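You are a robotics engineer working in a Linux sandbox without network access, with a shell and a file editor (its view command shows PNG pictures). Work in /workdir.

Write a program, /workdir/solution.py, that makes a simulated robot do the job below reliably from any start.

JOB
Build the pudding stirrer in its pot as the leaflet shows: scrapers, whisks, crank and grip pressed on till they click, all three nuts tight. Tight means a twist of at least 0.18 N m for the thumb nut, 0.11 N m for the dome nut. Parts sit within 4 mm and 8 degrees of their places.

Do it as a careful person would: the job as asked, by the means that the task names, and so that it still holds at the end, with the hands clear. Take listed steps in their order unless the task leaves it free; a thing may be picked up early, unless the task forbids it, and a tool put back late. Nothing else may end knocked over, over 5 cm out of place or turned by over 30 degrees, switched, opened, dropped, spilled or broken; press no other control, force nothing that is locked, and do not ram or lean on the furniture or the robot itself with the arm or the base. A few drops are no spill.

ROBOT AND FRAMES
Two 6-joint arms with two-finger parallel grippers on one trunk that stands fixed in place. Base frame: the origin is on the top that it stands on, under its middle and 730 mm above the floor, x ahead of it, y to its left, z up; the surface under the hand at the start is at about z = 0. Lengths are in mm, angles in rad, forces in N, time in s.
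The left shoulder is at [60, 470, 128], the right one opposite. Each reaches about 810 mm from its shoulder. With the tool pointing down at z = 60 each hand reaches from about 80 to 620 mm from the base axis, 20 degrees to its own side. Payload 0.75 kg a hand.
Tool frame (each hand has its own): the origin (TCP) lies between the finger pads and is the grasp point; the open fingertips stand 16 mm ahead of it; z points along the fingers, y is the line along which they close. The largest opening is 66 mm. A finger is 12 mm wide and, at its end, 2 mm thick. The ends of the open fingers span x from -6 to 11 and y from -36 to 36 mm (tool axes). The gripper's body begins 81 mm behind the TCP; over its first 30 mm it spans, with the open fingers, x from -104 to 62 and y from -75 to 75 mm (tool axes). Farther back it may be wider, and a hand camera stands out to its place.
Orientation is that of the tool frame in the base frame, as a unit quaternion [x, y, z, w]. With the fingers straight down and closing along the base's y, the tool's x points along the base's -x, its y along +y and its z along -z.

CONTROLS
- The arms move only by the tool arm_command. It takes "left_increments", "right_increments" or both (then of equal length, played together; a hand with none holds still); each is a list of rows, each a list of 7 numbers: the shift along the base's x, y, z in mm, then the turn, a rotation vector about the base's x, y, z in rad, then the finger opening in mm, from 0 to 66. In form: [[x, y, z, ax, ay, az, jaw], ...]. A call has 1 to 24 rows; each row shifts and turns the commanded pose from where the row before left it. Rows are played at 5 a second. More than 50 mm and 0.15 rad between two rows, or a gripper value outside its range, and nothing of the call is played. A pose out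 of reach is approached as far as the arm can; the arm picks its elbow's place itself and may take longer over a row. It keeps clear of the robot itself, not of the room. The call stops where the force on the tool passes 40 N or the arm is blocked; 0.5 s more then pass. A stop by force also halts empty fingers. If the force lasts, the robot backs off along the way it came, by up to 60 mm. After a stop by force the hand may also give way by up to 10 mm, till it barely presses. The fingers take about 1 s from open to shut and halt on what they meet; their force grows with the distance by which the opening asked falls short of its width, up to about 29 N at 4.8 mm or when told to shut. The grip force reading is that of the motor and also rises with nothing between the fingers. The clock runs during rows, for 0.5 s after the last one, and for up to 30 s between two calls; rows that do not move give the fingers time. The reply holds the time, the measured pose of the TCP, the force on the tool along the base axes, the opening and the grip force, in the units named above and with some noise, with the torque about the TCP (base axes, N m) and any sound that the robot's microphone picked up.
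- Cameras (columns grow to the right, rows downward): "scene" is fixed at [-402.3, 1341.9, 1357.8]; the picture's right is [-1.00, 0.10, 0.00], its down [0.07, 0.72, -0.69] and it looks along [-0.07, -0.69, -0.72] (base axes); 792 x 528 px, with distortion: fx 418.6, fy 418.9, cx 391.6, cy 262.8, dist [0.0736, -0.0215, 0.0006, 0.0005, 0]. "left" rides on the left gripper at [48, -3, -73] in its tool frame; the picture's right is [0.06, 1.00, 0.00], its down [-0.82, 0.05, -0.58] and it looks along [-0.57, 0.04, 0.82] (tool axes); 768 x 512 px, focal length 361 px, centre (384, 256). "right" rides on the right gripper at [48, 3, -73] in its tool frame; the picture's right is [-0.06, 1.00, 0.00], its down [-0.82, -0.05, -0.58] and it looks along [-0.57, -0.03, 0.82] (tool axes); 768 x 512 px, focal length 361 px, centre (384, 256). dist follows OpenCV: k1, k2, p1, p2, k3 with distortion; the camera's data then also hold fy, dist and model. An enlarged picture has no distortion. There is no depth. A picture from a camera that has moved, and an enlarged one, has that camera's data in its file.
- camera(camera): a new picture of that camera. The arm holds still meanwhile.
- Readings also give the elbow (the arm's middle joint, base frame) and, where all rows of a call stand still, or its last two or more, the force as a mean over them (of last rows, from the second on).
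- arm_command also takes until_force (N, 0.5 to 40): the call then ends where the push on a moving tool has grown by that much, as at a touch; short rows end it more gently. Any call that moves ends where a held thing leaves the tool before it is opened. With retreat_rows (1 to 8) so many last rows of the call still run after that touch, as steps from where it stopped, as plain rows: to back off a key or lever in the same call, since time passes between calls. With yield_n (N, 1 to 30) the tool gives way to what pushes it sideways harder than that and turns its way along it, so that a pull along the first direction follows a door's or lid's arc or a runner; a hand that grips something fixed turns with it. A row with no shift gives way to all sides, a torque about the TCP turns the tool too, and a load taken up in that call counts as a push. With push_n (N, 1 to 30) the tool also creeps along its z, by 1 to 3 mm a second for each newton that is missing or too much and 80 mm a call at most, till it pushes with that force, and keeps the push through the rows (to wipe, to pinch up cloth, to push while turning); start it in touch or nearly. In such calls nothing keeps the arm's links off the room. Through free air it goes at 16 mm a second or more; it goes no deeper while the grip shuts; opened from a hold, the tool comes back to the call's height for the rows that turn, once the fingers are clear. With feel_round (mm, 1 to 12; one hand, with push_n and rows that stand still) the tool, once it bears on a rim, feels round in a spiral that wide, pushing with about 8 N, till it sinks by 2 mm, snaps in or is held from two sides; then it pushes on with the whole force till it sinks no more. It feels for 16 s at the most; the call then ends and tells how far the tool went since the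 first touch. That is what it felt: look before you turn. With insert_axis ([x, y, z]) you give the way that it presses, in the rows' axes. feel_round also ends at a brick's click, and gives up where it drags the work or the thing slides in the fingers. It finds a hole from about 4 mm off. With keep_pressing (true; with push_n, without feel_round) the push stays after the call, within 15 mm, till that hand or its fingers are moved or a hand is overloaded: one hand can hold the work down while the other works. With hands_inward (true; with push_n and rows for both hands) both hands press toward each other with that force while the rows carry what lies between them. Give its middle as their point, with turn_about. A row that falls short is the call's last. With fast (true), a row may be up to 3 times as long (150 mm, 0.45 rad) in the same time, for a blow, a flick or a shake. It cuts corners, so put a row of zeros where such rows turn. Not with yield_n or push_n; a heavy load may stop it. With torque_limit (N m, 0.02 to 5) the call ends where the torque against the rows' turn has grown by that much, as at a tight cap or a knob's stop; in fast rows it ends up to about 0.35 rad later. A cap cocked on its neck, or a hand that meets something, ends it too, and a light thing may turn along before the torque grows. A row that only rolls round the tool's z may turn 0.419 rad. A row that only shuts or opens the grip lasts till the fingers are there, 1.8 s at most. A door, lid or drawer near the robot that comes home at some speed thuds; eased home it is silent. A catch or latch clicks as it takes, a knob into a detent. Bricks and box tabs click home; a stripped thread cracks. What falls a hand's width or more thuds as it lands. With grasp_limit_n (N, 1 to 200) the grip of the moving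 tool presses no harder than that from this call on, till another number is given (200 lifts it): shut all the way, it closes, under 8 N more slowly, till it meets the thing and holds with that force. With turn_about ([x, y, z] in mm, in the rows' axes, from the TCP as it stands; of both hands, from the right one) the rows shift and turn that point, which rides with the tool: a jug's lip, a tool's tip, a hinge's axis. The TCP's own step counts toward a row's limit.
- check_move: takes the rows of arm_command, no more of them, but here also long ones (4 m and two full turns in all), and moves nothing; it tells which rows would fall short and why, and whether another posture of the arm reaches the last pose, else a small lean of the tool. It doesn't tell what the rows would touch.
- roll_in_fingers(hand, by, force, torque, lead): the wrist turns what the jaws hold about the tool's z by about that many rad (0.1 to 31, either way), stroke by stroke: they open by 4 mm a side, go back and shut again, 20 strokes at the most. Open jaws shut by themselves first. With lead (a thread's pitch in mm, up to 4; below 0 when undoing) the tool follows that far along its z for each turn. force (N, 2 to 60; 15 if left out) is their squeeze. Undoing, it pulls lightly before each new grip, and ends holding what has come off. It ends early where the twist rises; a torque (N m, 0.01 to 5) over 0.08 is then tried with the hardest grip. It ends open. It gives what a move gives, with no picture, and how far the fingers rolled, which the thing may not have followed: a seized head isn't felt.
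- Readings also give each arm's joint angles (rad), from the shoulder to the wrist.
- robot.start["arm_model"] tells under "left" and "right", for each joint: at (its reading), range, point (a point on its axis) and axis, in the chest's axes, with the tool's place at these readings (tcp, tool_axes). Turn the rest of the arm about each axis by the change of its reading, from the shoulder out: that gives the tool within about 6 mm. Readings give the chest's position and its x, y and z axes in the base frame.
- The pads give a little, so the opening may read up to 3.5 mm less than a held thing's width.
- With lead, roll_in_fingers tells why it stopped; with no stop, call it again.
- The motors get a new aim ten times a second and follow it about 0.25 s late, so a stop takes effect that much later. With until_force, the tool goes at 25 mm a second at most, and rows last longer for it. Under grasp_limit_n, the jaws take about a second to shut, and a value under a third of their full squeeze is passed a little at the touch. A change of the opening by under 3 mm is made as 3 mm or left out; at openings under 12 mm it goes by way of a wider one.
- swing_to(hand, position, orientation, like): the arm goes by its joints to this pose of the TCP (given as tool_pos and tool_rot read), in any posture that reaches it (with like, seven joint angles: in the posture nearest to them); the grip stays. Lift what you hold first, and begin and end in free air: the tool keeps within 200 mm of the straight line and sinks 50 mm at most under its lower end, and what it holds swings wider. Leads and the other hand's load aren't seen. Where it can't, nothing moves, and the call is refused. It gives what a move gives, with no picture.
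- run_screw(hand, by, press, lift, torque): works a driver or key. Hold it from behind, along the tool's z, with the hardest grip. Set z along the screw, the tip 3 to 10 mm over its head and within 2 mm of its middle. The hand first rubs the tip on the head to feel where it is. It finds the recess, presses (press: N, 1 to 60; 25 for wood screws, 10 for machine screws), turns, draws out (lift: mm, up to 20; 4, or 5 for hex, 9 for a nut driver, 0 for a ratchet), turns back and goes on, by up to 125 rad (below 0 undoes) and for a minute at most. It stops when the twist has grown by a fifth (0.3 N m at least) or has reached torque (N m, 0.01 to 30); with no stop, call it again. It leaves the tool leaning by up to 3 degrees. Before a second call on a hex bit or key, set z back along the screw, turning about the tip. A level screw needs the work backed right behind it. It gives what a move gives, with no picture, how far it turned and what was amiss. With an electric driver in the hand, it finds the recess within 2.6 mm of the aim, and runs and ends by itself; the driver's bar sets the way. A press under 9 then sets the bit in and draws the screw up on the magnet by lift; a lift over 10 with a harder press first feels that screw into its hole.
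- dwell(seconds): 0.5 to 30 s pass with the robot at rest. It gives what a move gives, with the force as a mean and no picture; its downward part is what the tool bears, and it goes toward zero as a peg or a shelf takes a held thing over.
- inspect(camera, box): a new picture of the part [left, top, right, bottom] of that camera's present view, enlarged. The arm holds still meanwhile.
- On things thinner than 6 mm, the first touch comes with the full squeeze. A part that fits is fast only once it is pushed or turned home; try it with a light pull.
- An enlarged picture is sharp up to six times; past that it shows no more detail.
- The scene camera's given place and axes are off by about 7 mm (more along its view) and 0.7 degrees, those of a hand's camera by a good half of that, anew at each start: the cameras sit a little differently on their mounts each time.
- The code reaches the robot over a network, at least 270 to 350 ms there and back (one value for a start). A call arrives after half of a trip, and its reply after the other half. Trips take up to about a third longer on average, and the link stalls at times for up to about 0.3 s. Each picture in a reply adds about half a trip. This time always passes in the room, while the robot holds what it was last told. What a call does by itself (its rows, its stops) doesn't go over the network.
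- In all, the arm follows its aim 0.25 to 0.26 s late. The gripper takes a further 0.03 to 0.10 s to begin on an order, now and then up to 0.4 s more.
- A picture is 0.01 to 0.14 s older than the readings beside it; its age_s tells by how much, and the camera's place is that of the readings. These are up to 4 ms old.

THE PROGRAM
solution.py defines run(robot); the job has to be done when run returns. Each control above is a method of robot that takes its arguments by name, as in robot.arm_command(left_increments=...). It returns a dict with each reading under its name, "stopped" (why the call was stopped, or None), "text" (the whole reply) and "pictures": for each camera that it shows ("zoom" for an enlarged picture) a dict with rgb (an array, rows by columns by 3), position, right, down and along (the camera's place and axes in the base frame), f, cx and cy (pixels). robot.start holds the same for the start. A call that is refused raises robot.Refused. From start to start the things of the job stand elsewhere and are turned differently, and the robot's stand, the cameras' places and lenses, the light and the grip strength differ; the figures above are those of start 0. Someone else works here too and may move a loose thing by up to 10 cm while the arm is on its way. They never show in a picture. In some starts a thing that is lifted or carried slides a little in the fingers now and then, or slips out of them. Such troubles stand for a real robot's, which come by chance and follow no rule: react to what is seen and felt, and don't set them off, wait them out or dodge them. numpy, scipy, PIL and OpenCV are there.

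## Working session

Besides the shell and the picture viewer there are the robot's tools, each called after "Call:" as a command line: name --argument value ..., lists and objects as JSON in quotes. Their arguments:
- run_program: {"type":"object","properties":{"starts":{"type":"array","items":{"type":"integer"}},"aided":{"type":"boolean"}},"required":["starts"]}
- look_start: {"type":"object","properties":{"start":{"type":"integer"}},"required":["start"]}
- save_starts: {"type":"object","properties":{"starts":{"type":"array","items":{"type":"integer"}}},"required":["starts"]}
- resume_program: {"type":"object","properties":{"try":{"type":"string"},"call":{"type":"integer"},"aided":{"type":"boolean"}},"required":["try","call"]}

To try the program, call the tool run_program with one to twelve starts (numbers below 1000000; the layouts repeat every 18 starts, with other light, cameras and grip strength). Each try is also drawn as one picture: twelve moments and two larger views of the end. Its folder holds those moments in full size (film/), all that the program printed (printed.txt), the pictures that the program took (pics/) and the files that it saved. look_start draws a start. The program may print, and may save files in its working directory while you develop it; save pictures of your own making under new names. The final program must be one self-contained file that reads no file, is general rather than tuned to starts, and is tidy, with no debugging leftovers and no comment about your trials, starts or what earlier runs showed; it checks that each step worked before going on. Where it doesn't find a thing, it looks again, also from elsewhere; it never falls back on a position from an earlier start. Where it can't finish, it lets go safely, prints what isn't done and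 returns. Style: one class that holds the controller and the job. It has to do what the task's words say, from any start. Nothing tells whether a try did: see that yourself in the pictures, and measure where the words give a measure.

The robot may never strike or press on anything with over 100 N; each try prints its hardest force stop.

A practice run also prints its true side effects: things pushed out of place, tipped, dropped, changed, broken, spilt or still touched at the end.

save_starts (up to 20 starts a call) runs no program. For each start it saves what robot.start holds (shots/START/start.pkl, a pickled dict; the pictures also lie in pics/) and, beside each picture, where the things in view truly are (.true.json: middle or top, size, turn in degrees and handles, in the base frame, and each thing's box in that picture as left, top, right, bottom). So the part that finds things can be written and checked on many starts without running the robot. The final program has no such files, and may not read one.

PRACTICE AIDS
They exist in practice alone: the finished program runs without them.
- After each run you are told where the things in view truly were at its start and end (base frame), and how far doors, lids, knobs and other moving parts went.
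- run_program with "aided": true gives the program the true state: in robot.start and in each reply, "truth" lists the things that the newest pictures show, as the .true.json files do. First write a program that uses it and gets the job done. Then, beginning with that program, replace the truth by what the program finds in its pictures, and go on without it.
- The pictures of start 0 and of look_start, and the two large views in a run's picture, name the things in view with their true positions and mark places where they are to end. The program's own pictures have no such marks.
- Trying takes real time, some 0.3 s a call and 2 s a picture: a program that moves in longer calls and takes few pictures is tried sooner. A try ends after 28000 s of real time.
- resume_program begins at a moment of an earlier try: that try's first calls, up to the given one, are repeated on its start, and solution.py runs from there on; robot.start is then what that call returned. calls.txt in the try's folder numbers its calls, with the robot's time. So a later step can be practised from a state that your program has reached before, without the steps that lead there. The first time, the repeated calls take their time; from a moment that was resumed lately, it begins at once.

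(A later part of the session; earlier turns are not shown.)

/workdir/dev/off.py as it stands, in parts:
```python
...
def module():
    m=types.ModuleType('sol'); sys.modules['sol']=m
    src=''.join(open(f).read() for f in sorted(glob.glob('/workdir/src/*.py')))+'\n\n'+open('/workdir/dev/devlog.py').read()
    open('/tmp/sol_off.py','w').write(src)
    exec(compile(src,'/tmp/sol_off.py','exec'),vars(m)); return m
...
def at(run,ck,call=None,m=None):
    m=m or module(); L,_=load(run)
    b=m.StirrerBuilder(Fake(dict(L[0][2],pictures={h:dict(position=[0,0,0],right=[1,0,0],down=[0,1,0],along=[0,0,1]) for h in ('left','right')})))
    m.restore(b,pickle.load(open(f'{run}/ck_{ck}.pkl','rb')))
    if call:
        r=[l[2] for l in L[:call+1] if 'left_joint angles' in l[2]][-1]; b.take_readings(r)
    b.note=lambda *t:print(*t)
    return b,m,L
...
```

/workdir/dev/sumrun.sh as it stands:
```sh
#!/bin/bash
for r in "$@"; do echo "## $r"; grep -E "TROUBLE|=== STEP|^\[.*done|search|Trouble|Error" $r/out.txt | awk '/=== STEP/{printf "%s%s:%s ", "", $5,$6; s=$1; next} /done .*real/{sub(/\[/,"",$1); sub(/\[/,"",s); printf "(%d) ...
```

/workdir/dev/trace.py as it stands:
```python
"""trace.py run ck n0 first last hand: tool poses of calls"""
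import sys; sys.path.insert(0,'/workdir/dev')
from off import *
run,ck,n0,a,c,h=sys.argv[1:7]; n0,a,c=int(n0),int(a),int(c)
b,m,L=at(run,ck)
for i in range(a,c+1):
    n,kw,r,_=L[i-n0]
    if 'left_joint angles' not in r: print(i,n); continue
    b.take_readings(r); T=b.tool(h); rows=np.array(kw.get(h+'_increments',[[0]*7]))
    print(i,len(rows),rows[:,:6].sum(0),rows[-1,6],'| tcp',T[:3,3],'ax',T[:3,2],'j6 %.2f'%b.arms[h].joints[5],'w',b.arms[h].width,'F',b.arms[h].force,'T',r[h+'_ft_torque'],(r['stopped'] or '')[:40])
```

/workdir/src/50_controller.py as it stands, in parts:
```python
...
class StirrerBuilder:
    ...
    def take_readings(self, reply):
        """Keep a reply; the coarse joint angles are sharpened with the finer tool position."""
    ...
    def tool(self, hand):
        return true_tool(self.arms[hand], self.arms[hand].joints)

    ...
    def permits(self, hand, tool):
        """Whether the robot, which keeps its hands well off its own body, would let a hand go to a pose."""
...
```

Call:
run_program --starts '[207,202,1000,1001,1002,1003,1004,1005]' --aided true

```text
start 207: the program ran to its end; ended at 2734 s after 1301 calls; force stops 0; side effects: none; picture: runs/048_start207/film.png
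truly, at the start (base frame, mm): stirring pot middle [404.0, 7.0, 52.0], turned -90.0 degrees; stirrer paddle middle [435.0, 290.0, 71.0], turned -45.0 degrees; half lid middle [420.0, -274.0, 22.0], turned 0.0 degrees; half lid middle [507.0, -418.0, 22.0], turned -150.0 degrees; wooden bridge middle [365.0, -190.0, 24.0], turned 0.0 degrees; shaft bush middle [167.0, -397.0, 11.0], turned 96.0 degrees; pot scraper middle [232.0, 476.0, 7.0], turned 12.0 degrees; whisk cage middle [330.0, 310.0, 41.0], turned -90.0 degrees; thumb nut middle [330.0, 230.0, 17.0], turned -90.0 degrees; pot scraper middle [248.0, 273.0, 17.0], turned 80.0 degrees; whisk cage middle [190.0, 422.0, 17.0], turned 142.0 degrees; thumb nut middle [192.0, 246.0, 7.0], turned 66.0 degrees; stirrer crank middle [295.0, -288.0, 27.0], turned -90.0 degrees; dome nut middle [244.0, -416.0, 20.0], turned 102.0 degrees; wooden grip middle [249.0, -245.0, 23.0], turned -27.0 degrees; paddle board middle [365.0, 310.0, 5.0], turned -90.0 degrees
truly, at the end (base frame, mm): stirring pot middle [214.0, -16.0, 52.0], turned -93.0 degrees; stirrer paddle middle [215.0, -17.0, 66.0], turned -94.0 degrees; half lid middle [162.0, -15.0, 86.0], turned 87.0 degrees; half lid middle [267.0, -20.0, 86.0], turned -94.0 degrees; wooden bridge middle [213.0, -16.0, 86.0], turned 87.0 degrees; shaft bush middle [214.0, -17.0, 92.0], turned 168.0 degrees; whisk cage middle [169.0, -13.0, 41.0], turned -64.0 degrees; thumb nut middle [220.0, 88.0, 99.0], turned -163.0 degrees; pot scraper middle [211.0, -76.0, 38.0], turned 86.0 degrees; whisk cage middle [261.0, -20.0, 41.0], turned 34.0 degrees; thumb nut middle [208.0, -120.0, 99.0], turned -179.0 degrees; stirrer crank middle [213.0, -45.0, 119.0], turned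 -95.0 degrees; dome nut middle [215.0, -17.0, 127.0], turned 89.0 degrees; wooden grip middle [210.0, -75.0, 132.0], turned -100.0 degrees; bridge board middle [365.0, -290.0, 9.0], turned -90.0 degrees; paddle board middle [365.0, 310.0, 5.0], turned -90.0 degrees

start 202: the program ran to its end; ended at 2916 s after 1324 calls; force stops 0; side effects: none; picture: runs/048_start202/film.png
truly, at the start (base frame, mm): stirring pot middle [365.0, 15.0, 52.0], turned -90.0 degrees; stirrer paddle middle [435.0, 290.0, 71.0], turned -45.0 degrees; half lid middle [418.0, -277.0, 22.0], turned 1.0 degrees; half lid middle [409.0, -420.0, 22.0], turned -36.0 degrees; wooden bridge middle [363.0, -194.0, 24.0], turned 1.0 degrees; pot scraper middle [257.0, 437.0, 17.0], turned -4.0 degrees; whisk cage middle [290.0, 349.0, 27.0], turned 33.0 degrees; thumb nut middle [330.0, 230.0, 17.0], turned -90.0 degrees; pot scraper middle [210.0, 171.0, 14.0], turned 178.0 degrees; whisk cage middle [314.0, 475.0, 17.0], turned 62.0 degrees; thumb nut middle [151.0, 200.0, 7.0], turned -124.0 degrees; stirrer crank middle [294.0, -292.0, 27.0], turned -89.0 degrees; dome nut middle [173.0, -413.0, 10.0], turned -164.0 degrees; wooden grip middle [115.0, -254.0, 12.0], turned -160.0 degrees; paddle board middle [365.0, 310.0, 5.0], turned -90.0 degrees; bridge board middle [364.0, -294.0, 9.0], turned -89.0 degrees
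truly, at the end (base frame, mm): stirring pot middle [191.0, -26.0, 52.0], turned -86.0 degrees; stirrer paddle middle [191.0, -25.0, 66.0], turned -87.0 degrees; half lid middle [242.0, -22.0, 86.0], turned -86.0 degrees; half lid middle [137.0, -30.0, 86.0], turned 94.0 degrees; wooden bridge middle [190.0, -27.0, 86.0], turned 94.0 degrees; shaft bush middle [190.0, -26.0, 92.0], turned 90.0 degrees; pot scraper middle [193.0, -85.0, 38.0], turned -87.0 degrees; whisk cage middle [237.0, -23.0, 41.0], turned 23.0 degrees; thumb nut middle [183.0, 78.0, 99.0], turned -145.0 degrees; pot scraper middle [188.0, 35.0, 38.0], turned -87.0 degrees; whisk cage middle [145.0, -27.0, 41.0], turned -169.0 degrees; thumb nut middle [198.0, -130.0, 99.0], turned -134.0 degrees; stirrer crank middle [192.0, -53.0, 119.0], turned -87.0 degrees; dome nut middle [191.0, -25.0, 127.0], turned 56.0 degrees; wooden grip middle [194.0, -84.0, 132.0], turned -10.0 degrees; paddle board middle [365.0, 310.0, 5.0], turned -90.0 degrees

start 1000: the program ran to its end; ended at 3139 s after 1460 calls; force stops 0; side effects: none; picture: runs/048_start1000/film.png
truly, at the start (base frame, mm): stirring pot middle [365.0, -35.0, 52.0], turned -90.0 degrees; stirrer paddle middle [435.0, 240.0, 71.0], turned -45.0 degrees; half lid middle [420.0, -324.0, 22.0], turned 0.0 degrees; half lid middle [420.0, -422.0, 22.0], turned 0.0 degrees; wooden bridge middle [365.0, -240.0, 24.0], turned 0.0 degrees; shaft bush middle [216.0, -454.0, 21.0], turned 47.0 degrees; pot scraper middle [168.0, 180.0, 7.0], turned -149.0 degrees; whisk cage middle [281.0, 281.0, 27.0], turned -144.0 degrees; thumb nut middle [330.0, 180.0, 17.0], turned -90.0 degrees; pot scraper middle [257.0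, 409.0, 13.0], turned 16.0 degrees; whisk cage middle [200.0, 408.0, 17.0], turned 179.0 degrees; thumb nut middle [276.0, 215.0, 17.0], turned 69.0 degrees; stirrer crank middle [295.0, -338.0, 27.0], turned -90.0 degrees; wooden grip middle [345.0, -528.0, 12.0], turned 168.0 degrees; bridge board middle [365.0, -340.0, 9.0], turned -90.0 degrees; paddle board middle [365.0, 260.0, 5.0], turned -90.0 degrees
truly, at the end (base frame, mm): stirring pot middle [200.0, -11.0, 52.0], turned -88.0 degrees; stirrer paddle middle [201.0, -11.0, 66.0], turned -87.0 degrees; half lid middle [147.0, -14.0, 86.0], turned 92.0 degrees; half lid middle [252.0, -10.0, 86.0], turned -87.0 degrees; wooden bridge middle [201.0, -11.0, 86.0], turned 92.0 degrees; shaft bush middle [201.0, -11.0, 92.0], turned 119.0 degrees; pot scraper middle [205.0, -71.0, 38.0], turned -87.0 degrees; whisk cage middle [247.0, -8.0, 41.0], turned 138.0 degrees; thumb nut middle [195.0, 93.0, 99.0], turned -139.0 degrees; pot scraper middle [198.0, 49.0, 38.0], turned -87.0 degrees; whisk cage middle [155.0, -13.0, 41.0], turned 31.0 degrees; thumb nut middle [204.0, -115.0, 99.0], turned 148.0 degrees; stirrer crank middle [203.0, -39.0, 119.0], turned -87.0 degrees; dome nut middle [247.0, -38.0, 93.0], turned -43.0 degrees; wooden grip middle [345.0, -528.0, 12.0], turned 168.0 degrees; bridge board middle [365.0, -340.0, 9.0], turned -90.0 degrees

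start 1001: the program ran to its end; ended at 2913 s after 1312 calls; force stops 0; side effects: none; picture: runs/048_start1001/film.png
truly, at the start (base frame, mm): stirring pot middle [365.0, -85.0, 52.0], turned -90.0 degrees; stirrer paddle middle [435.0, 190.0, 71.0], turned -45.0 degrees; half lid middle [409.0, -374.0, 22.0], turned 1.0 degrees; half lid middle [364.0, -560.0, 20.0], turned 62.0 degrees; wooden bridge middle [353.0, -290.0, 24.0], turned 1.0 degrees; shaft bush middle [218.0, -562.0, 15.0], turned 17.0 degrees; pot scraper middle [183.0, 329.0, 12.0], turned -99.0 degrees; whisk cage middle [330.0, 210.0, 41.0], turned -90.0 degrees; thumb nut middle [330.0, 130.0, 17.0], turned -90.0 degrees; pot scraper middle [334.0, 359.0, 13.0], turned -33.0 degrees; whisk cage middle [265.0, 140.0, 27.0], turned 44.0 degrees; thumb nut middle [187.0, 46.0, 7.0], turned -89.0 degrees; stirrer crank middle [284.0, -389.0, 27.0], turned -89.0 degrees; wooden grip middle [217.0, -483.0, 22.0], turned 7.0 degrees; paddle board middle [365.0, 210.0, 5.0], turned -90.0 degrees; bridge board middle [354.0, -390.0, 9.0], turned -89.0 degrees
truly, at the end (base frame, mm): stirring pot middle [196.0, -5.0, 52.0], turned -88.0 degrees; stirrer paddle middle [197.0, -5.0, 66.0], turned -90.0 degrees; half lid middle [143.0, -8.0, 86.0], turned 92.0 degrees; half lid middle [249.0, -3.0, 86.0], turned -87.0 degrees; wooden bridge middle [195.0, -5.0, 86.0], turned 92.0 degrees; shaft bush middle [196.0, -5.0, 92.0], turned -173.0 degrees; whisk cage middle [151.0, -4.0, 41.0], turned 136.0 degrees; thumb nut middle [192.0, 99.0, 99.0], turned -130.0 degrees; pot scraper middle [197.0, 55.0, 38.0], turned 90.0 degrees; whisk cage middle [243.0, -5.0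, 41.0], turned -17.0 degrees; thumb nut middle [200.0, -108.0, 99.0], turned -115.0 degrees; stirrer crank middle [197.0, -33.0, 119.0], turned -90.0 degrees; dome nut middle [197.0, -5.0, 127.0], turned -76.0 degrees; wooden grip middle [197.0, -64.0, 132.0], turned -80.0 degrees; bridge board middle [354.0, -390.0, 9.0], turned -89.0 degrees; paddle board middle [365.0, 211.0, 5.0], turned -90.0 degrees

start 1002: the program ran to its end; ended at 2899 s after 1340 calls; force stops 0; side effects: none; picture: runs/048_start1002/film.png
truly, at the start (base frame, mm): stirring pot middle [376.0, 5.0, 52.0], turned -91.0 degrees; stirrer paddle middle [426.0, 291.0, 71.0], turned -45.0 degrees; half lid middle [420.0, -274.0, 22.0], turned 0.0 degrees; half lid middle [499.0, -424.0, 22.0], turned 89.0 degrees; wooden bridge middle [365.0, -190.0, 24.0], turned 0.0 degrees; shaft bush middle [188.0, -203.0, 11.0], turned -34.0 degrees; pot scraper middle [485.0, 126.0, 7.0], turned 103.0 degrees; whisk cage middle [321.0, 310.0, 41.0], turned -90.0 degrees; thumb nut middle [321.0, 230.0, 17.0], turned -90.0 degrees; pot scraper middle [148.0, 160.0, 7.0], turned 118.0 degrees; whisk cage middle [292.0, 540.0, 17.0], turned -84.0 degrees; thumb nut middle [192.0, 197.0, 13.0], turned -116.0 degrees; stirrer crank middle [295.0, -288.0, 27.0], turned -90.0 degrees; dome nut middle [404.0, -474.0, 10.0], turned -133.0 degrees; wooden grip middle [235.0, -420.0, 23.0], turned -1.0 degrees; bridge board middle [365.0, -290.0, 9.0], turned -90.0 degrees
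truly, at the end (base frame, mm): stirring pot middle [229.0, -16.0, 52.0], turned -91.0 degrees; stirrer paddle middle [230.0, -16.0, 66.0], turned -90.0 degrees; half lid middle [282.0, -17.0, 86.0], turned -91.0 degrees; half lid middle [176.0, -15.0, 86.0], turned 89.0 degrees; wooden bridge middle [228.0, -17.0, 86.0], turned 89.0 degrees; shaft bush middle [229.0, -17.0, 92.0], turned 33.0 degrees; pot scraper middle [230.0, 44.0, 38.0], turned -90.0 degrees; thumb nut middle [231.0, 88.0, 99.0], turned -148.0 degrees; pot scraper middle [229.0, -76.0, 38.0], turned -88.0 degrees; thumb nut middle [227.0, -120.0, 99.0], turned 13.0 degrees; stirrer crank middle [230.0, -44.0, 119.0], turned -90.0 degrees; dome nut middle [230.0, -16.0, 127.0], turned -67.0 degrees; wooden grip middle [229.0, -75.0, 132.0], turned -119.0 degrees; paddle board middle [356.0, 310.0, 5.0], turned -90.0 degrees; bridge board middle [365.0, -290.0, 9.0], turned -90.0 degrees

start 1003: the program ran to its end; ended at 2913 s after 1292 calls; force stops 0; side effects: none; picture: runs/048_start1003/film.png
truly, at the start (base frame, mm): stirring pot middle [405.0, 112.0, 52.0], turned -89.0 degrees; stirrer paddle middle [435.0, 390.0, 71.0], turned -45.0 degrees; half lid middle [420.0, -174.0, 22.0], turned 0.0 degrees; half lid middle [424.0, -314.0, 22.0], turned -101.0 degrees; wooden bridge middle [365.0, -90.0, 24.0], turned 0.0 degrees; shaft bush middle [189.0, -112.0, 11.0], turned 84.0 degrees; pot scraper middle [243.0, 357.0, 17.0], turned -104.0 degrees; whisk cage middle [330.0, 410.0, 41.0], turned -90.0 degrees; thumb nut middle [330.0, 330.0, 17.0], turned -90.0 degrees; pot scraper middle [228.0, 300.0, 17.0], turned -114.0 degrees; whisk cage middle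 [272.0, 534.0, 27.0], turned 132.0 degrees; thumb nut middle [152.0, 289.0, 7.0], turned -172.0 degrees; stirrer crank middle [295.0, -188.0, 27.0], turned -90.0 degrees; dome nut middle [223.0, -298.0, 20.0], turned 80.0 degrees; wooden grip middle [347.0, -269.0, 22.0], turned 51.0 degrees; bridge board middle [365.0, -190.0, 9.0], turned -90.0 degrees
truly, at the end (base frame, mm): stirring pot middle [171.0, 25.0, 52.0], turned -92.0 degrees; stirrer paddle middle [171.0, 26.0, 66.0], turned -92.0 degrees; half lid middle [117.0, 27.0, 86.0], turned 88.0 degrees; half lid middle [223.0, 25.0, 86.0], turned -92.0 degrees; wooden bridge middle [170.0, 25.0, 86.0], turned 88.0 degrees; shaft bush middle [171.0, 25.0, 92.0], turned 147.0 degrees; pot scraper middle [173.0, 85.0, 38.0], turned 88.0 degrees; thumb nut middle [174.0, 129.0, 99.0], turned 180.0 degrees; pot scraper middle [170.0, -34.0, 38.0], turned -92.0 degrees; thumb nut middle [168.0, -79.0, 99.0], turned -12.0 degrees; stirrer crank middle [170.0, -2.0, 119.0], turned -92.0 degrees; dome nut middle [171.0, 26.0, 127.0], turned 98.0 degrees; wooden grip middle [169.0, -33.0, 132.0], turned -166.0 degrees; paddle board middle [365.0, 410.0, 5.0], turned -90.0 degrees; bridge board middle [365.0, -190.0, 9.0], turned -90.0 degrees

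start 1004: the program ran to its end; ended at 2981 s after 1384 calls; force stops 0; side effects: none; picture: runs/048_start1004/film.png
truly, at the start (base frame, mm): stirring pot middle [365.0, 115.0, 52.0], turned -90.0 degrees; stirrer paddle middle [427.0, 386.0, 71.0], turned -46.0 degrees; half lid middle [409.0, -190.0, 22.0], turned -177.0 degrees; half lid middle [263.0, -383.0, 19.0], turned 93.0 degrees; wooden bridge middle [356.0, -106.0, 24.0], turned 2.0 degrees; shaft bush middle [380.0, -358.0, 11.0], turned -79.0 degrees; pot scraper middle [149.0, 334.0, 7.0], turned -92.0 degrees; whisk cage middle [323.0, 408.0, 41.0], turned -91.0 degrees; thumb nut middle [322.0, 328.0, 17.0], turned -91.0 degrees; pot scraper middle [157.0, 287.0, 7.0], turned 20.0 degrees; whisk cage middle [257.0, 427.0, 27.0], turned -12.0 degrees; thumb nut middle [217.0, 341.0, 17.0], turned 113.0 degrees; stirrer crank middle [290.0, -207.0, 27.0], turned -88.0 degrees; dome nut middle [330.0, -362.0, 10.0], turned 74.0 degrees; wooden grip middle [145.0, -96.0, 12.0], turned -149.0 degrees; paddle board middle [358.0, 407.0, 5.0], turned -91.0 degrees
truly, at the end (base frame, mm): stirring pot middle [156.0, 15.0, 52.0], turned -91.0 degrees; stirrer paddle middle [155.0, 14.0, 66.0], turned -90.0 degrees; half lid middle [103.0, 16.0, 86.0], turned 89.0 degrees; half lid middle [209.0, 15.0, 86.0], turned -90.0 degrees; wooden bridge middle [156.0, 14.0, 86.0], turned 89.0 degrees; shaft bush middle [155.0, 14.0, 92.0], turned -32.0 degrees; pot scraper middle [155.0, 74.0, 38.0], turned -91.0 degrees; whisk cage middle [201.0, 13.0, 41.0], turned -75.0 degrees; thumb nut middle [155.0, -89.0, 99.0], turned 58.0 degrees; whisk cage middle [109.0, 14.0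, 41.0], turned 35.0 degrees; thumb nut middle [157.0, 119.0, 99.0], turned 61.0 degrees; stirrer crank middle [155.0, -14.0, 119.0], turned -90.0 degrees; dome nut middle [155.0, 14.0, 127.0], turned 28.0 degrees; wooden grip middle [155.0, -45.0, 132.0], turned -37.0 degrees; paddle board middle [358.0, 407.0, 5.0], turned -91.0 degrees; bridge board middle [360.0, -206.0, 9.0], turned -88.0 degrees

start 1005: the program ran to its end; ended at 3172 s after 1440 calls; force stops 0; side effects: none; picture: runs/048_start1005/film.png
truly, at the start (base frame, mm): stirring pot middle [365.0, 115.0, 52.0], turned -90.0 degrees; stirrer paddle middle [435.0, 390.0, 71.0], turned -45.0 degrees; half lid middle [411.0, -175.0, 22.0], turned 4.0 degrees; half lid middle [481.0, -262.0, 22.0], turned 12.0 degrees; wooden bridge middle [350.0, -94.0, 24.0], turned 4.0 degrees; shaft bush middle [232.0, -304.0, 21.0], turned -113.0 degrees; pot scraper middle [262.0, 582.0, 7.0], turned -13.0 degrees; whisk cage middle [330.0, 410.0, 41.0], turned -90.0 degrees; thumb nut middle [295.0, 320.0, 17.0], turned 17.0 degrees; pot scraper middle [242.0, 411.0, 17.0], turned 178.0 degrees; whisk cage middle [312.0, 567.0, 17.0], turned -14.0 degrees; thumb nut middle [268.0, 504.0, 17.0], turned -163.0 degrees; stirrer crank middle [287.0, -197.0, 27.0], turned -86.0 degrees; dome nut middle [484.0, -3.0, 10.0], turned -37.0 degrees; wooden grip middle [390.0, -358.0, 12.0], turned -45.0 degrees; bridge board middle [357.0, -194.0, 9.0], turned -86.0 degrees
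truly, at the end (base frame, mm): stirring pot middle [189.0, 29.0, 52.0], turned -92.0 degrees; stirrer paddle middle [191.0, 30.0, 66.0], turned -90.0 degrees; half lid middle [241.0, 30.0, 86.0], turned -91.0 degrees; half lid middle [136.0, 31.0, 86.0], turned 88.0 degrees; wooden bridge middle [189.0, 30.0, 86.0], turned 88.0 degrees; shaft bush middle [190.0, 30.0, 92.0], turned -112.0 degrees; whisk cage middle [237.0, 30.0, 41.0], turned -90.0 degrees; thumb nut middle [186.0, -75.0, 99.0], turned 171.0 degrees; pot scraper middle [191.0, -30.0, 38.0], turned -90.0 degrees; thumb nut middle [193.0, 133.0, 99.0], turned 46.0 degrees; stirrer crank middle [191.0, 2.0, 119.0], turned -89.0 degrees; dome nut middle [191.0, 30.0, 127.0], turned -94.0 degrees; wooden grip middle [191.0, -29.0, 132.0], turned 16.0 degrees; paddle board middle [365.0, 410.0, 5.0], turned -90.0 degrees; bridge board middle [357.0, -194.0, 9.0], turned -86.0 degrees
```

```bash
cd /workdir; dev/sumrun.sh runs/048_start* | cut -c1-260; grep -h "permits.*False" runs/048_start*/out.txt | wc -l;  grep -c "permits.*False" runs/048_start*/out.txt
```

```text
## runs/048_start1000
0:pot (30) 1:paddle (76) 2:scraper (66) 3:scraper (61) 4:whisk 
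   [350 774s]   search whisk -> None  9s
(72) 5:whisk 
   [467 988s]   search whisk -> None  9s

   [467 988s] TROUBLE the whisk has been moved ['put_on', 'fetch', 'pick', 'arrive']
(133) 6:bridge (39) 7:bush (51) 8:thumb (184) 9:thumb (168) 10:lid (63) 11:lid (52) 12:crank (70) 13:dome 
   [1265 2686s] TROUBLE the dome nut is not where it should be ['tighten_dome_nut', 'tighten', 'regrip']

   [1296 2760s] TROUBLE the dome nut is not to be seen on its seat ['tighten_dome_nut', 'locate']

   [1323 2822s] TROUBLE the dome nut is not to be seen on its seat ['tighten_dome_nut', 'locate']

   [1350 2884s] TROUBLE the dome nut is not to be seen on its seat ['tighten_dome_nut', 'locate']

   [1377 2947s] TROUBLE the dome nut is not to be seen on its seat ['tighten_dome_nut', 'locate']

   [1404 3009s] TROUBLE the dome nut is not to be seen on its seat ['tighten_dome_nut', 'locate']

   [1431 3072s] TROUBLE the dome nut is not to be seen on its seat ['tighten_dome_nut', 'locate']

   [1458 3134s] TROUBLE the dome nut is not to be seen on its seat ['tighten_dome_nut', 'locate']
step();:b.step=k+1; 
       raise Trouble("it went wrong too often")

   <run_path>.Trouble: it went wrong too often

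## runs/048_start1001
0:pot 
   [127 317s]   search thumb nut -> None  

   [127 317s] TROUBLE the thumb nut has been moved ['draw_pot', 'clear_track', 'pick', 'arrive']
(84) 1:paddle (57) 2:scraper (54) 3:scraper (58) 4:whisk (57) 5:whisk (48) 6:bridge (41) 7:bush (68) 8:thumb (168) 9:thumb (151) 10:lid (55) 11:lid (42) 12:crank (63) 13:dome (168) 14:grip (64) 15:crank's (39) 
## runs/048_start1002
0:pot (28) 1:paddle (70) 2:scraper (58) 3:scraper (61) 4:whisk (61) 5:whisk (39) 6:bridge (44) 7:bush (51) 8:thumb (178) 9:thumb (198) 10:lid (54) 11:lid (44) 12:crank (66) 13:dome (181) 14:grip 
   [1254 2729s]   search grip -> None  
(72) 15:crank's (40) 
## runs/048_start1003
0:pot (52) 1:paddle (46) 2:scraper (52) 3:scraper (63) 4:whisk (61) 5:whisk (43) 6:bridge (46) 7:bush (55) 8:thumb (149) 9:thumb (168) 10:lid (62) 11:lid (51) 12:crank (68) 13:dome (175) 14:grip (66) 15:crank's (41) 
## runs/048_start1004
0:pot (53) 1:paddle (43) 2:scraper (55) 3:scraper (77) 4:whisk (56) 5:whisk (48) 6:bridge (46) 7:bush (51) 8:thumb (156) 9:thumb (186) 10:lid 
   [923 2019s]   search lid -> None  

   [923 2019s] TROUBLE the lid has been moved ['put_on', 'fetch', 'pick', 'arrive']
(105) 11:lid (45) 12:crank (62) 13:dome (179) 14:grip (55) 15:crank's (66) 
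## runs/048_start1005

   [125 323s]   search grip -> None  
0:pot (28) 1:paddle (46) 2:scraper (58) 3:scraper (86) 4:whisk (60) 5:whisk (43) 6:bridge (43) 7:bush 
   [536 1167s] TROUBLE something is in the way of the right hand ['put_on', 'centre_shaft', 'settle']
(81) 8:thumb (162) 9:thumb (208) 10:lid (68) 11:lid (59) 12:crank (71) 13:dome (195) 14:grip (63) 15:crank's (41) 
## runs/048_start202
0:pot (27) 1:paddle (64) 2:scraper (64) 3:scraper (58) 4:whisk 
   [339 776s]   search whisk -> None  8s
(67) 5:whisk (53) 6:bridge (42) 7:bush (70) 8:thumb (162) 9:thumb (163) 10:lid (56) 11:lid (42) 12:crank (61) 13:dome (192) 14:grip (64) 15:crank's (37) 
## runs/048_start207
0:pot (27) 1:paddle (69) 2:scraper (59) 3:scraper (77) 4:whisk (65) 5:whisk (42) 6:bridge (43) 7:bush (56) 8:thumb (152) 9:thumb (188) 10:lid (56) 11:lid (43) 12:crank (68) 13:dome (164) 14:grip (61) 15:crank's (36) 
40
runs/048_start1000/out.txt:11
runs/048_start1001/out.txt:0
runs/048_start1002/out.txt:0
runs/048_start1003/out.txt:0
runs/048_start1004/out.txt:4
runs/048_start1005/out.txt:1
runs/048_start202/out.txt:2
runs/048_start207/out.txt:22
```

```bash
cd /workdir && sed -n '/STEP 13/,/not to be seen/p' runs/048_start1000/out.txt | grep -v "fit [^d]\|close " | awk '!(/ fit / && seen[$1]++>1)' | cut -c1-250 | head -60
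```

```text
[1157 2450s] === STEP 13 dome nut
[1172 2492s]     fit dome nut [312, 313, 314] 0.74 at [ 170.09 -263.04   20.57] d [ 0.04 -0.15  0.44] r [ -2.9  -0.8 -22.3] tilt 179.3 yaw 157.2
[1173 2492s]   permits right T[ 172.5 -259.1  27.6] -> True  
[1173 2492s]   choose_grasp dome nut . -> (right,T[ 172.5 -259.1  27.6],45.60) lean 1 
[1175 2501s]     fit dome nut [315] 0.74 at [ 170.33 -263.17   20.31] d [ 0.22 -0.25 -0.29] r [-0.7  0.1 -0. ] tilt 178.7 yaw 14.1
[1180 2511s]   settle right T[ 172.5 -259.1  27.6] [ 4.5  0.  11. ] -> 0.71  
[1181 2512s]   take_hold right dome nut -> None w 24.8 span 25.6 
[1183 2514s]     fit dome nut [316] 0.68 at [ 169.29 -262.69   46.97] d [ 0.52 -0.05 -0.01] r [ 0.2  0.8 -0.2] tilt 179.0 yaw 14.4
[1183 2514s]   plan_hand_over right . -> (T[360.  0. 190.],T[-0. -0. 18.5],44)  
[1186 2522s]     fit dome nut [317] 0.56 at [357.67  11.24 181.37] d [-0.08 -0.1   0.2 ] r [ 0.  -0.2 -0.1] tilt 95.2 yaw -19.4
[1190 2531s]     fit dome nut [318, 319] 0.70 at [358.65  11.75 181.57] d [-0.07 -0.09 -0.11] r [ 0.6 -0.2 -0. ] tilt 95.8 yaw -21.3
[1196 2544s]   settle left T[358.4 30.2 179.7] [ 4.5  0.  11. ] -> 0.76  
[1197 2545s]   take_hold left dome nut -> None w 24.8 span 25.6 
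[1201 2548s]     fit dome nut [320, 321] 0.66 at [357.69  12.74 180.1 ] d [-1.04 -0.2  -1.15] r [-0.5  0.1 -0.2] tilt 96.1 yaw -22.7
[1202 2553s]   fetch dome nut . -> (left,T[ 0.  0. 13.3]) lean 1 
[1206 2563s]     fit dome nut [323] 0.65 at [197.16 -11.72 151.13] d [-0.04  0.02  0.13] r [-0.  -0.3  0. ] tilt 3.1 yaw -111.4
[1210 2571s]   settle left T[197.1 -12.1 150.6] [-0.28 -0.1  17.81] -> 0.07  
[1211 2571s]     fit dome nut [324] 0.62 at [197.12 -12.18 133.17] d [ 0.    0.03 -0.01] r [-0.1  0.1 -0. ] tilt 0.4 yaw -110.0
[1211 2571s]     fit dome nut [324] 0.62 at [197.08 -12.22 133.16] d [-0.  0.  0.] r [-0.  0.  0.] tilt 0.3 yaw -110.0
[1214 2577s]   lower left T[197. -12.3 116.8] -> 7.14 [0.24 2.82 7.29] ['stopped in row 3 (left hand): the force on the tool changed by as much as w'] 
[1224 2601s]     fit dome nut [325, 326, 327] 0.78 at [198.12 -11.46 125.02] d [ 0.81 -1.84  0.93] r [-0.6 -0.2  6.3] tilt 0.4 yaw -103.4
[1224 2601s]   sits_right dome nut T[197. -12.3 116.8] 12.00 -> True [-1.23  0.7   8.21] 
[1236 2625s]     fit dome nut [331, 332, 333] 0.74 at [197.85 -11.73 124.87] d [-0.02 -0.47  0.04] r [-0.3 -0.1 -2.2] tilt 0.1 yaw -112.0
[1244 2643s]   settle right T[205.7 -78.9 134.3] [ 4.5  0.  11. ] -> 0.50  
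[1249 2653s]   wind left -2.7 drift [-0.97  0.12 -1.48] [ 44.49 -20.19] axis change [24.67 -4.91  1.79]
[1252 2659s]   wind left 2.7 drift [-0.56  1.81  2.41] [-2.87  6.62] axis change [-0.65  3.64 -0.25]
[1253 2659s]     fit dome nut [335] 0.77 at [197.59 -10.62 123.94] d [-0.26  1.12 -0.93] r [-0.1  0.   0. ] tilt 0.1 yaw 0.0
[1257 2667s]   settle left T[197.6 -10.6 143.4] [ 4.5  0.  11. ] 0.80 0.80 4 -> 1.90  
[1261 2680s]   roll left 5.40 True tw 0.01 j6 -2.71 [197.15 -12.62 148.26] []
[1264 2686s]   wind left 2.7 drift [0.26 1.58 0.85] [-0.09  8.51] axis change [ 0.93  4.26 -0.09]
[1265 2686s]     fit dome nut [336] 0.24 at [195.16 -11.56 123.63] d [-2.42 -0.94 -0.31] r [-0.  0.  0.] tilt 0.0 yaw 0.0
[1265 2686s] TROUBLE the dome nut is not where it should be ['tighten_dome_nut', 'tighten', 'regrip']
[1270 2702s]   draw_back -> None  
[1283 2732s]     fit dome nut [340, 341, 342] 0.25 at [198.97 -11.14 122.27] d [ 0.8   0.59 -1.68] r [-0.3 -0.7 -0.1] tilt 0.7 yaw -109.6
[1283 2732s]     fit dome nut [340, 341, 342] 0.30 at [184.36 -27.5  121.4 ] d [ 0.59 -1.88 -2.55] r [0.4 1.6 1.1] tilt 1.6 yaw -108.5
[1296 2760s]     fit dome nut [346, 347, 348] 0.20 at [198.04  -9.76 123.93] d [0.39 1.85 0.08] r [-0.7  1.  -0.2] tilt 1.1 yaw -109.7
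[1296 2760s]     fit dome nut [346, 347, 348] 0.22 at [183.54  -7.03 124.55] d [-0.28  0.47  0.7 ] r [-0.  -0.   0.2] tilt 0.1 yaw -109.3
[1296 2760s] TROUBLE the dome nut is not to be seen on its seat ['tighten_dome_nut', 'locate']
```

```bash
cd /workdir && python3 dev/trace.py runs/048_start1000 s13 0 1252 1268 left | cut -c1-230; cat dev/show.py | head -20; python3 dev/show.py runs/048_start1000 pics/m1.png 2 335 336 340 346
```

```text
1252 8 [ 0.    0.    0.   -0.2   0.15  2.68] 40.0 | tcp [199.06 -11.92 168.42] ax [ 0.04 -0.01 -1.  ] j6 2.69 w 39.6 F [ 0.5 -1.  -1.2] T [0.13, 0.01, 0.02] 
1253 inspect
1254 6 [ -1.51   2.05 -33.01   0.03   0.04  -0.  ] 40.0 | tcp [197.79  -9.1  145.16] ax [-0.   -0.01 -1.  ] j6 2.69 w 39.6 F [ 0.5 -2.8  2.9] T [0.16, 0.15, -0.03] 
1255 6 [-0.22 -1.51 -1.76  0.01 -0.   -0.01] 40.0 | tcp [198.55 -11.99 146.37] ax [ 0.  0. -1.] j6 2.68 w 39.6 F [ 0.6 -1.9  3.9] T [0.19, 0.15, 0.01] 
1256 6 [-0.49  0.72 -1.45 -0.    0.   -0.  ] 40.0 | tcp [196.68 -10.17 142.79] ax [-0.  0. -1.] j6 2.68 w 39.6 F [-0.4  2.3  2. ] T [0.15, 0.13, -0.01] 
1257 6 [ 0.3  -0.16  0.22 -0.   -0.    0.  ] 40.0 | tcp [198.37 -12.3  145.12] ax [ 0. -0. -1.] j6 2.68 w 39.6 F [ 1.5 -1.6  3.4] T [0.17, 0.12, 0.01] 
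1258 1 [ 0.72 -1.76  9.14 -0.02 -0.01 -0.  ] 40.0 | tcp [198.25 -12.25 144.94] ax [ 0. -0. -1.] j6 2.68 w 39.6 F [-0.4  1.3 -2.3] T [-0.16, -0.04, -0.03] 
1259 1 [0. 0. 0. 0. 0. 0.] 0.0 | tcp [196.95 -12.55 144.85] ax [-0. -0. -1.] j6 2.68 w 24.6 F [-1.8  1.8 -0.1] T [-0.14, 0.0, 0.0] 
1260 24 [ 0.    0.   -0.55  0.12 -0.1  -3.32] 0.0 | tcp [196.78 -13.87 148.1 ] ax [ 0.01 -0.01 -1.  ] j6 -0.63 w 24.6 F [ 2.4 -8.   4.9] T [0.2, 0.19, 0.02] 
1261 15 [ 0.    0.   -0.35  0.07 -0.06 -2.07] 0.0 | tcp [197.15 -12.62 148.26] ax [ 0.01 -0.01 -1.  ] j6 -2.71 w 24.6 F [-0.3  2.3 -0.1] T [0.01, -0.06, 0.01] 
1262 1 [0. 0. 0. 0. 0. 0.] 40.0 | tcp [197.17 -13.44 148.02] ax [ 0.01 -0.01 -1.  ] j6 -2.71 w 39.8 F [ 1.3 -5.9  2.1] T [0.18, 0.1, -0.02] 
1263 8 [ 0.    0.    0.   -0.1   0.08  2.7 ] 40.0 | tcp [197.09 -12.12 147.14] ax [ 0.01 -0.   -1.  ] j6 -0.01 w 39.8 F [-1.1  3.7 -1.8] T [-0.21, -0.03, -0.01] 
1264 8 [ 0.    0.    0.   -0.1   0.07  2.7 ] 40.0 | tcp [197.43 -11.86 148.87] ax [ 0.01 -0.   -1.  ] j6 2.69 w 39.8 F [-2.1  8.2 -2.2] T [-0.07, 0.04, 0.02] 
1265 inspect
1266 23 [ 71.54 417.1  123.69   0.06   0.02  -1.73] 40.0 | tcp [268.16 398.07 277.04] ax [-0.03 -0.   -1.  ] j6 -0.01 w 39.8 F [ 5.6 -1.4  3.4] T [-0.11, -0.15, 0.04] 
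1267 1 [0 0 0 0 0 0] 0 | tcp [268.12 398.55 276.89] ax [-0.03 -0.   -1.  ] j6 -0.01 w 39.8 F [ 4.3 -1.1  2.3] T [-0.15, -0.14, -0.03] 
1268 1 [0 0 0 0 0 0] 0 | tcp [267.82 398.64 276.61] ax [-0.03 -0.   -1.  ] j6 -0.01 w 39.8 F [ 4.2 -0.9  2.7] T [-0.12, -0.11, -0.03] 
"""show.py run out cols i j k ...: montage of the program's pictures"""
import sys; sys.path.insert(0,'/workdir/dev')
from tools import *
run,out,cols=sys.argv[1:4]; V={v.index:v for v in views(run)}
ims=[]
for i in map(int,sys.argv[4:]):
    im=V[i].rgb; im=(np.clip(im/max(np.percentile(im,99),60),0,1)**0.7*255).astype(np.uint8); im=cv2.resize(im,(512,341),interpolation=cv2.INTER_AREA); cv2.putText(im,str(i),(5,20),0,.7,(0,255,255),2); ims.append(im)
montage(ims,int(cols),out)
```

View /workdir/pics/m1.png

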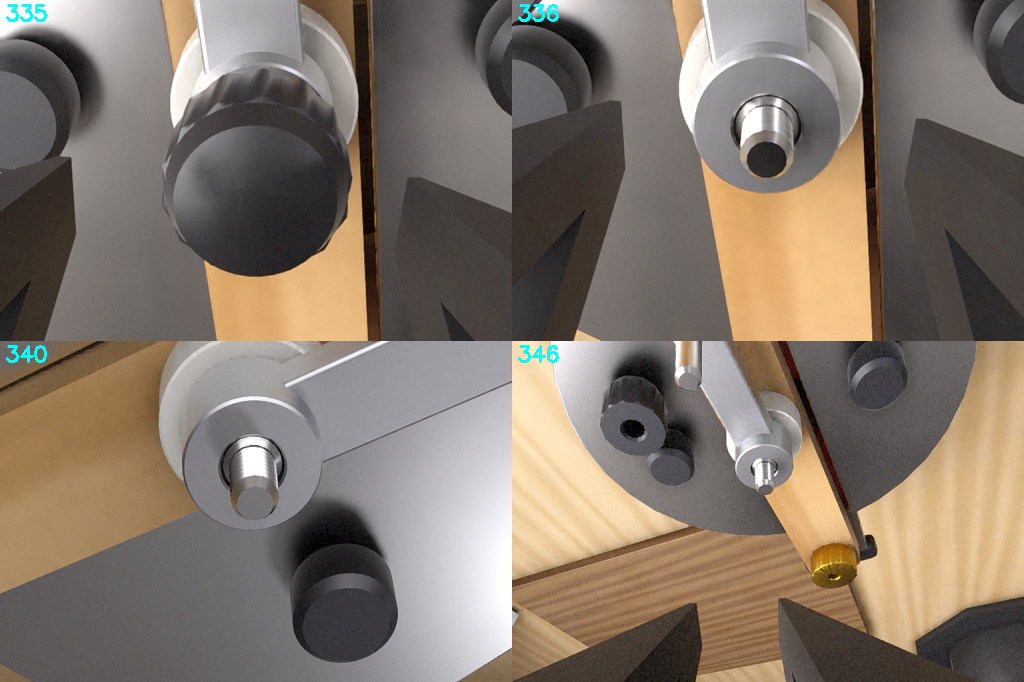

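```bash
cd /workdir && cat > /tmp/s3.py <<'EOF'
import sys,re,collections; sys.path.insert(0,'/workdir/dev')
from off import *
m=module()
for run in sorted(glob.glob('runs/04[58]_start*')):
    if not os.path.exists(run+'/ck_s9.pkl'): continue
    b,_,L=at(run,'s9',m=m); step=''; out=collections.defaultdict(list)
    for l in open(run+'/out.txt'):
        g=re.match(r'\[(\d+) \d+s\]\s+=== STEP (.*)',l)
        if g: step=g[2]
        g=re.match(r'\[(\d+) \d+s\]\s+roll (\w+) 5.40 (\w+)',l)
        if g:
            n=int(g[1]); h=g[2]; k=n
            while not (len(L[k][1].get(h+'_increments',[]))==1 and L[k][1][h+'_increments'][0][6]==0 and not any(L[k][1][h+'_increments'][0][:6])): k-=1
            b.take_readings(L[k][2]); z0=b.tool(h)[2,3]; b.take_readings(L[n][2]); out[step+' '+h].append(round(b.tool(h)[2,3]-z0,1))
    for k,v in out.items(): print(run[5:],k,' '.join('%.1f'%x for x in v))
EOF
python3 /tmp/s3.py
```

```text
045_start146 8 thumb nut left -0.7 -0.8 -0.8 -0.7 -1.1 -0.9 -0.5 0.0
045_start146 9 thumb nut right -0.6 -0.6 -0.7 -0.5 -0.7 -0.8 -0.8 -0.0
045_start146 13 dome nut left -0.7 0.3 -0.9 -0.7 -0.8 -0.7 -1.1 -0.2
045_start198 8 thumb nut left -0.9 -0.6 -0.6 -0.4 -0.7 -0.4 -0.7
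045_start198 9 thumb nut right -0.5 -0.4 -0.8 -0.8 -0.5 -0.7 -0.8 -0.0
045_start198 13 dome nut left -1.1 -0.6 -0.4 -0.8 -1.1 -0.8 -1.1
045_start199 8 thumb nut left -0.6 -0.6 -0.8 -0.4 -0.6 -0.6 -0.2 -0.1
045_start199 9 thumb nut right -0.7 -0.5 -0.6 -0.8 -0.6 -0.4 -0.5 -0.1
045_start199 13 dome nut left -0.4 -0.5 -0.7 -0.6 -0.3 -0.5 -0.4 0.0
045_start201 8 thumb nut left -0.7 -0.8 -0.8 -0.7 -0.4 -0.6 -0.7 -0.1
045_start201 9 thumb nut right -0.9 -0.6 -0.8 -0.6 -0.5 -1.0 -0.8 -0.3
045_start201 13 dome nut left -0.6 -0.9 -0.9 -0.3 -0.8 -0.6 -0.6 -0.0
045_start202 8 thumb nut left -0.7 -0.7 -0.8 -0.7 -0.4 -0.5 -0.7 -0.2
045_start202 9 thumb nut right -0.8 -1.0 -0.8 -0.9 -0.6 -0.8 -0.7 -0.2
045_start202 13 dome nut left -0.7 -0.7 -0.6 -0.8 -1.0 -0.6 -1.2 0.0 0.1
045_start209 8 thumb nut left -0.6 -0.7 -0.6 -0.9 -0.8 -0.8 -0.7 0.0
045_start209 9 thumb nut right -0.6 -0.7 -0.6 -0.5 -0.5 -0.5 -1.1 -0.0
045_start209 13 dome nut left -0.6 -0.2 -0.6 -0.7 -0.7 -1.2 -0.6 -0.1
045_start7 8 thumb nut left -0.5 -0.6 -0.6 -0.6 -0.7 -0.7 -0.6 -0.1
045_start7 9 thumb nut right -0.7 -0.9 -0.7 -0.6 -0.8 -0.7 -1.0
045_start7 13 dome nut left -0.8 -0.9 -0.6 -0.4 -0.6 -0.4 -0.7 0.1
048_start1000 8 thumb nut left -0.6 -0.8 -0.8 -0.7 -0.6 -1.0 -0.6
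048_start1000 9 thumb nut right -0.3 -1.0 -0.7 -1.1 -0.7 -0.9 -0.6 -0.1
048_start1000 13 dome nut left 3.4
048_start1001 8 thumb nut left -0.4 -0.7 -0.7 -0.6 -0.9 -0.7 -0.5 -0.1
048_start1001 9 thumb nut right -0.6 -0.8 -0.8 -0.4 -0.9 -0.9 -0.7 -0.1
048_start1001 13 dome nut left 0.1 -0.8 -0.4 -0.9 -0.4 -0.5 -0.1 -0.0
048_start1002 8 thumb nut left -0.7 -0.7 -0.8 -1.0 -0.7 -0.7 -0.9 -0.2
048_start1002 9 thumb nut right -0.9 -0.7 -0.8 -0.8 -0.5 -0.6 -0.8 -0.0
048_start1002 13 dome nut left -0.0 -0.6 -0.7 -0.6 -0.6 -0.8 -0.5
048_start1003 8 thumb nut left -0.8 -1.0 -0.8 -0.8 -1.0 -0.8 -0.6
048_start1003 9 thumb nut right -0.7 -0.6 -0.8 -1.1 -0.7 -0.7 -0.8
048_start1003 13 dome nut left -0.6 -0.2 -0.4 -0.8 -0.5 -0.6 -0.6 -0.1
048_start1004 8 thumb nut left -0.6 -0.9 -0.7 -0.5 -0.8 -0.7 -0.6 -0.0
048_start1004 9 thumb nut right -0.8 -0.6 -0.7 -0.8 -0.7 -0.8 -0.8 -0.0
048_start1004 13 dome nut left -0.5 -0.6 -0.4 -0.6 -0.2 -0.6 -0.9 -0.1
048_start1005 8 thumb nut left -0.5 -1.0 -0.7 -0.8 -0.6 -0.5 -0.4 -0.0
048_start1005 9 thumb nut right -0.8 -0.6 -0.7 -0.6 -0.7 -0.5 -0.7
048_start1005 13 dome nut left 0.1 -0.4 -0.4 -0.5 -1.0 -1.1 -1.0 -0.2
048_start202 8 thumb nut left -0.5 -0.4 -0.9 -0.2 -0.7 -0.4 -0.3 -0.1
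048_start202 9 thumb nut right -0.5 -0.5 -0.8 -0.7 -0.5 -0.7 -0.3 -0.0
048_start202 13 dome nut left -0.5 -0.3 -0.5 -0.7 -0.2 -0.8 -0.1 -0.0 -0.1
048_start207 8 thumb nut left -0.7 -0.5 -0.8 -0.8 -1.1 -0.8 -1.0 0.1
048_start207 9 thumb nut right 1.6 -0.6 -0.7 -0.7 -0.5 -0.8 -1.0 -0.8 -0.2
048_start207 13 dome nut left -0.4 -0.4 0.2 -0.2 -0.1 0.2 -0.7 -0.0
```

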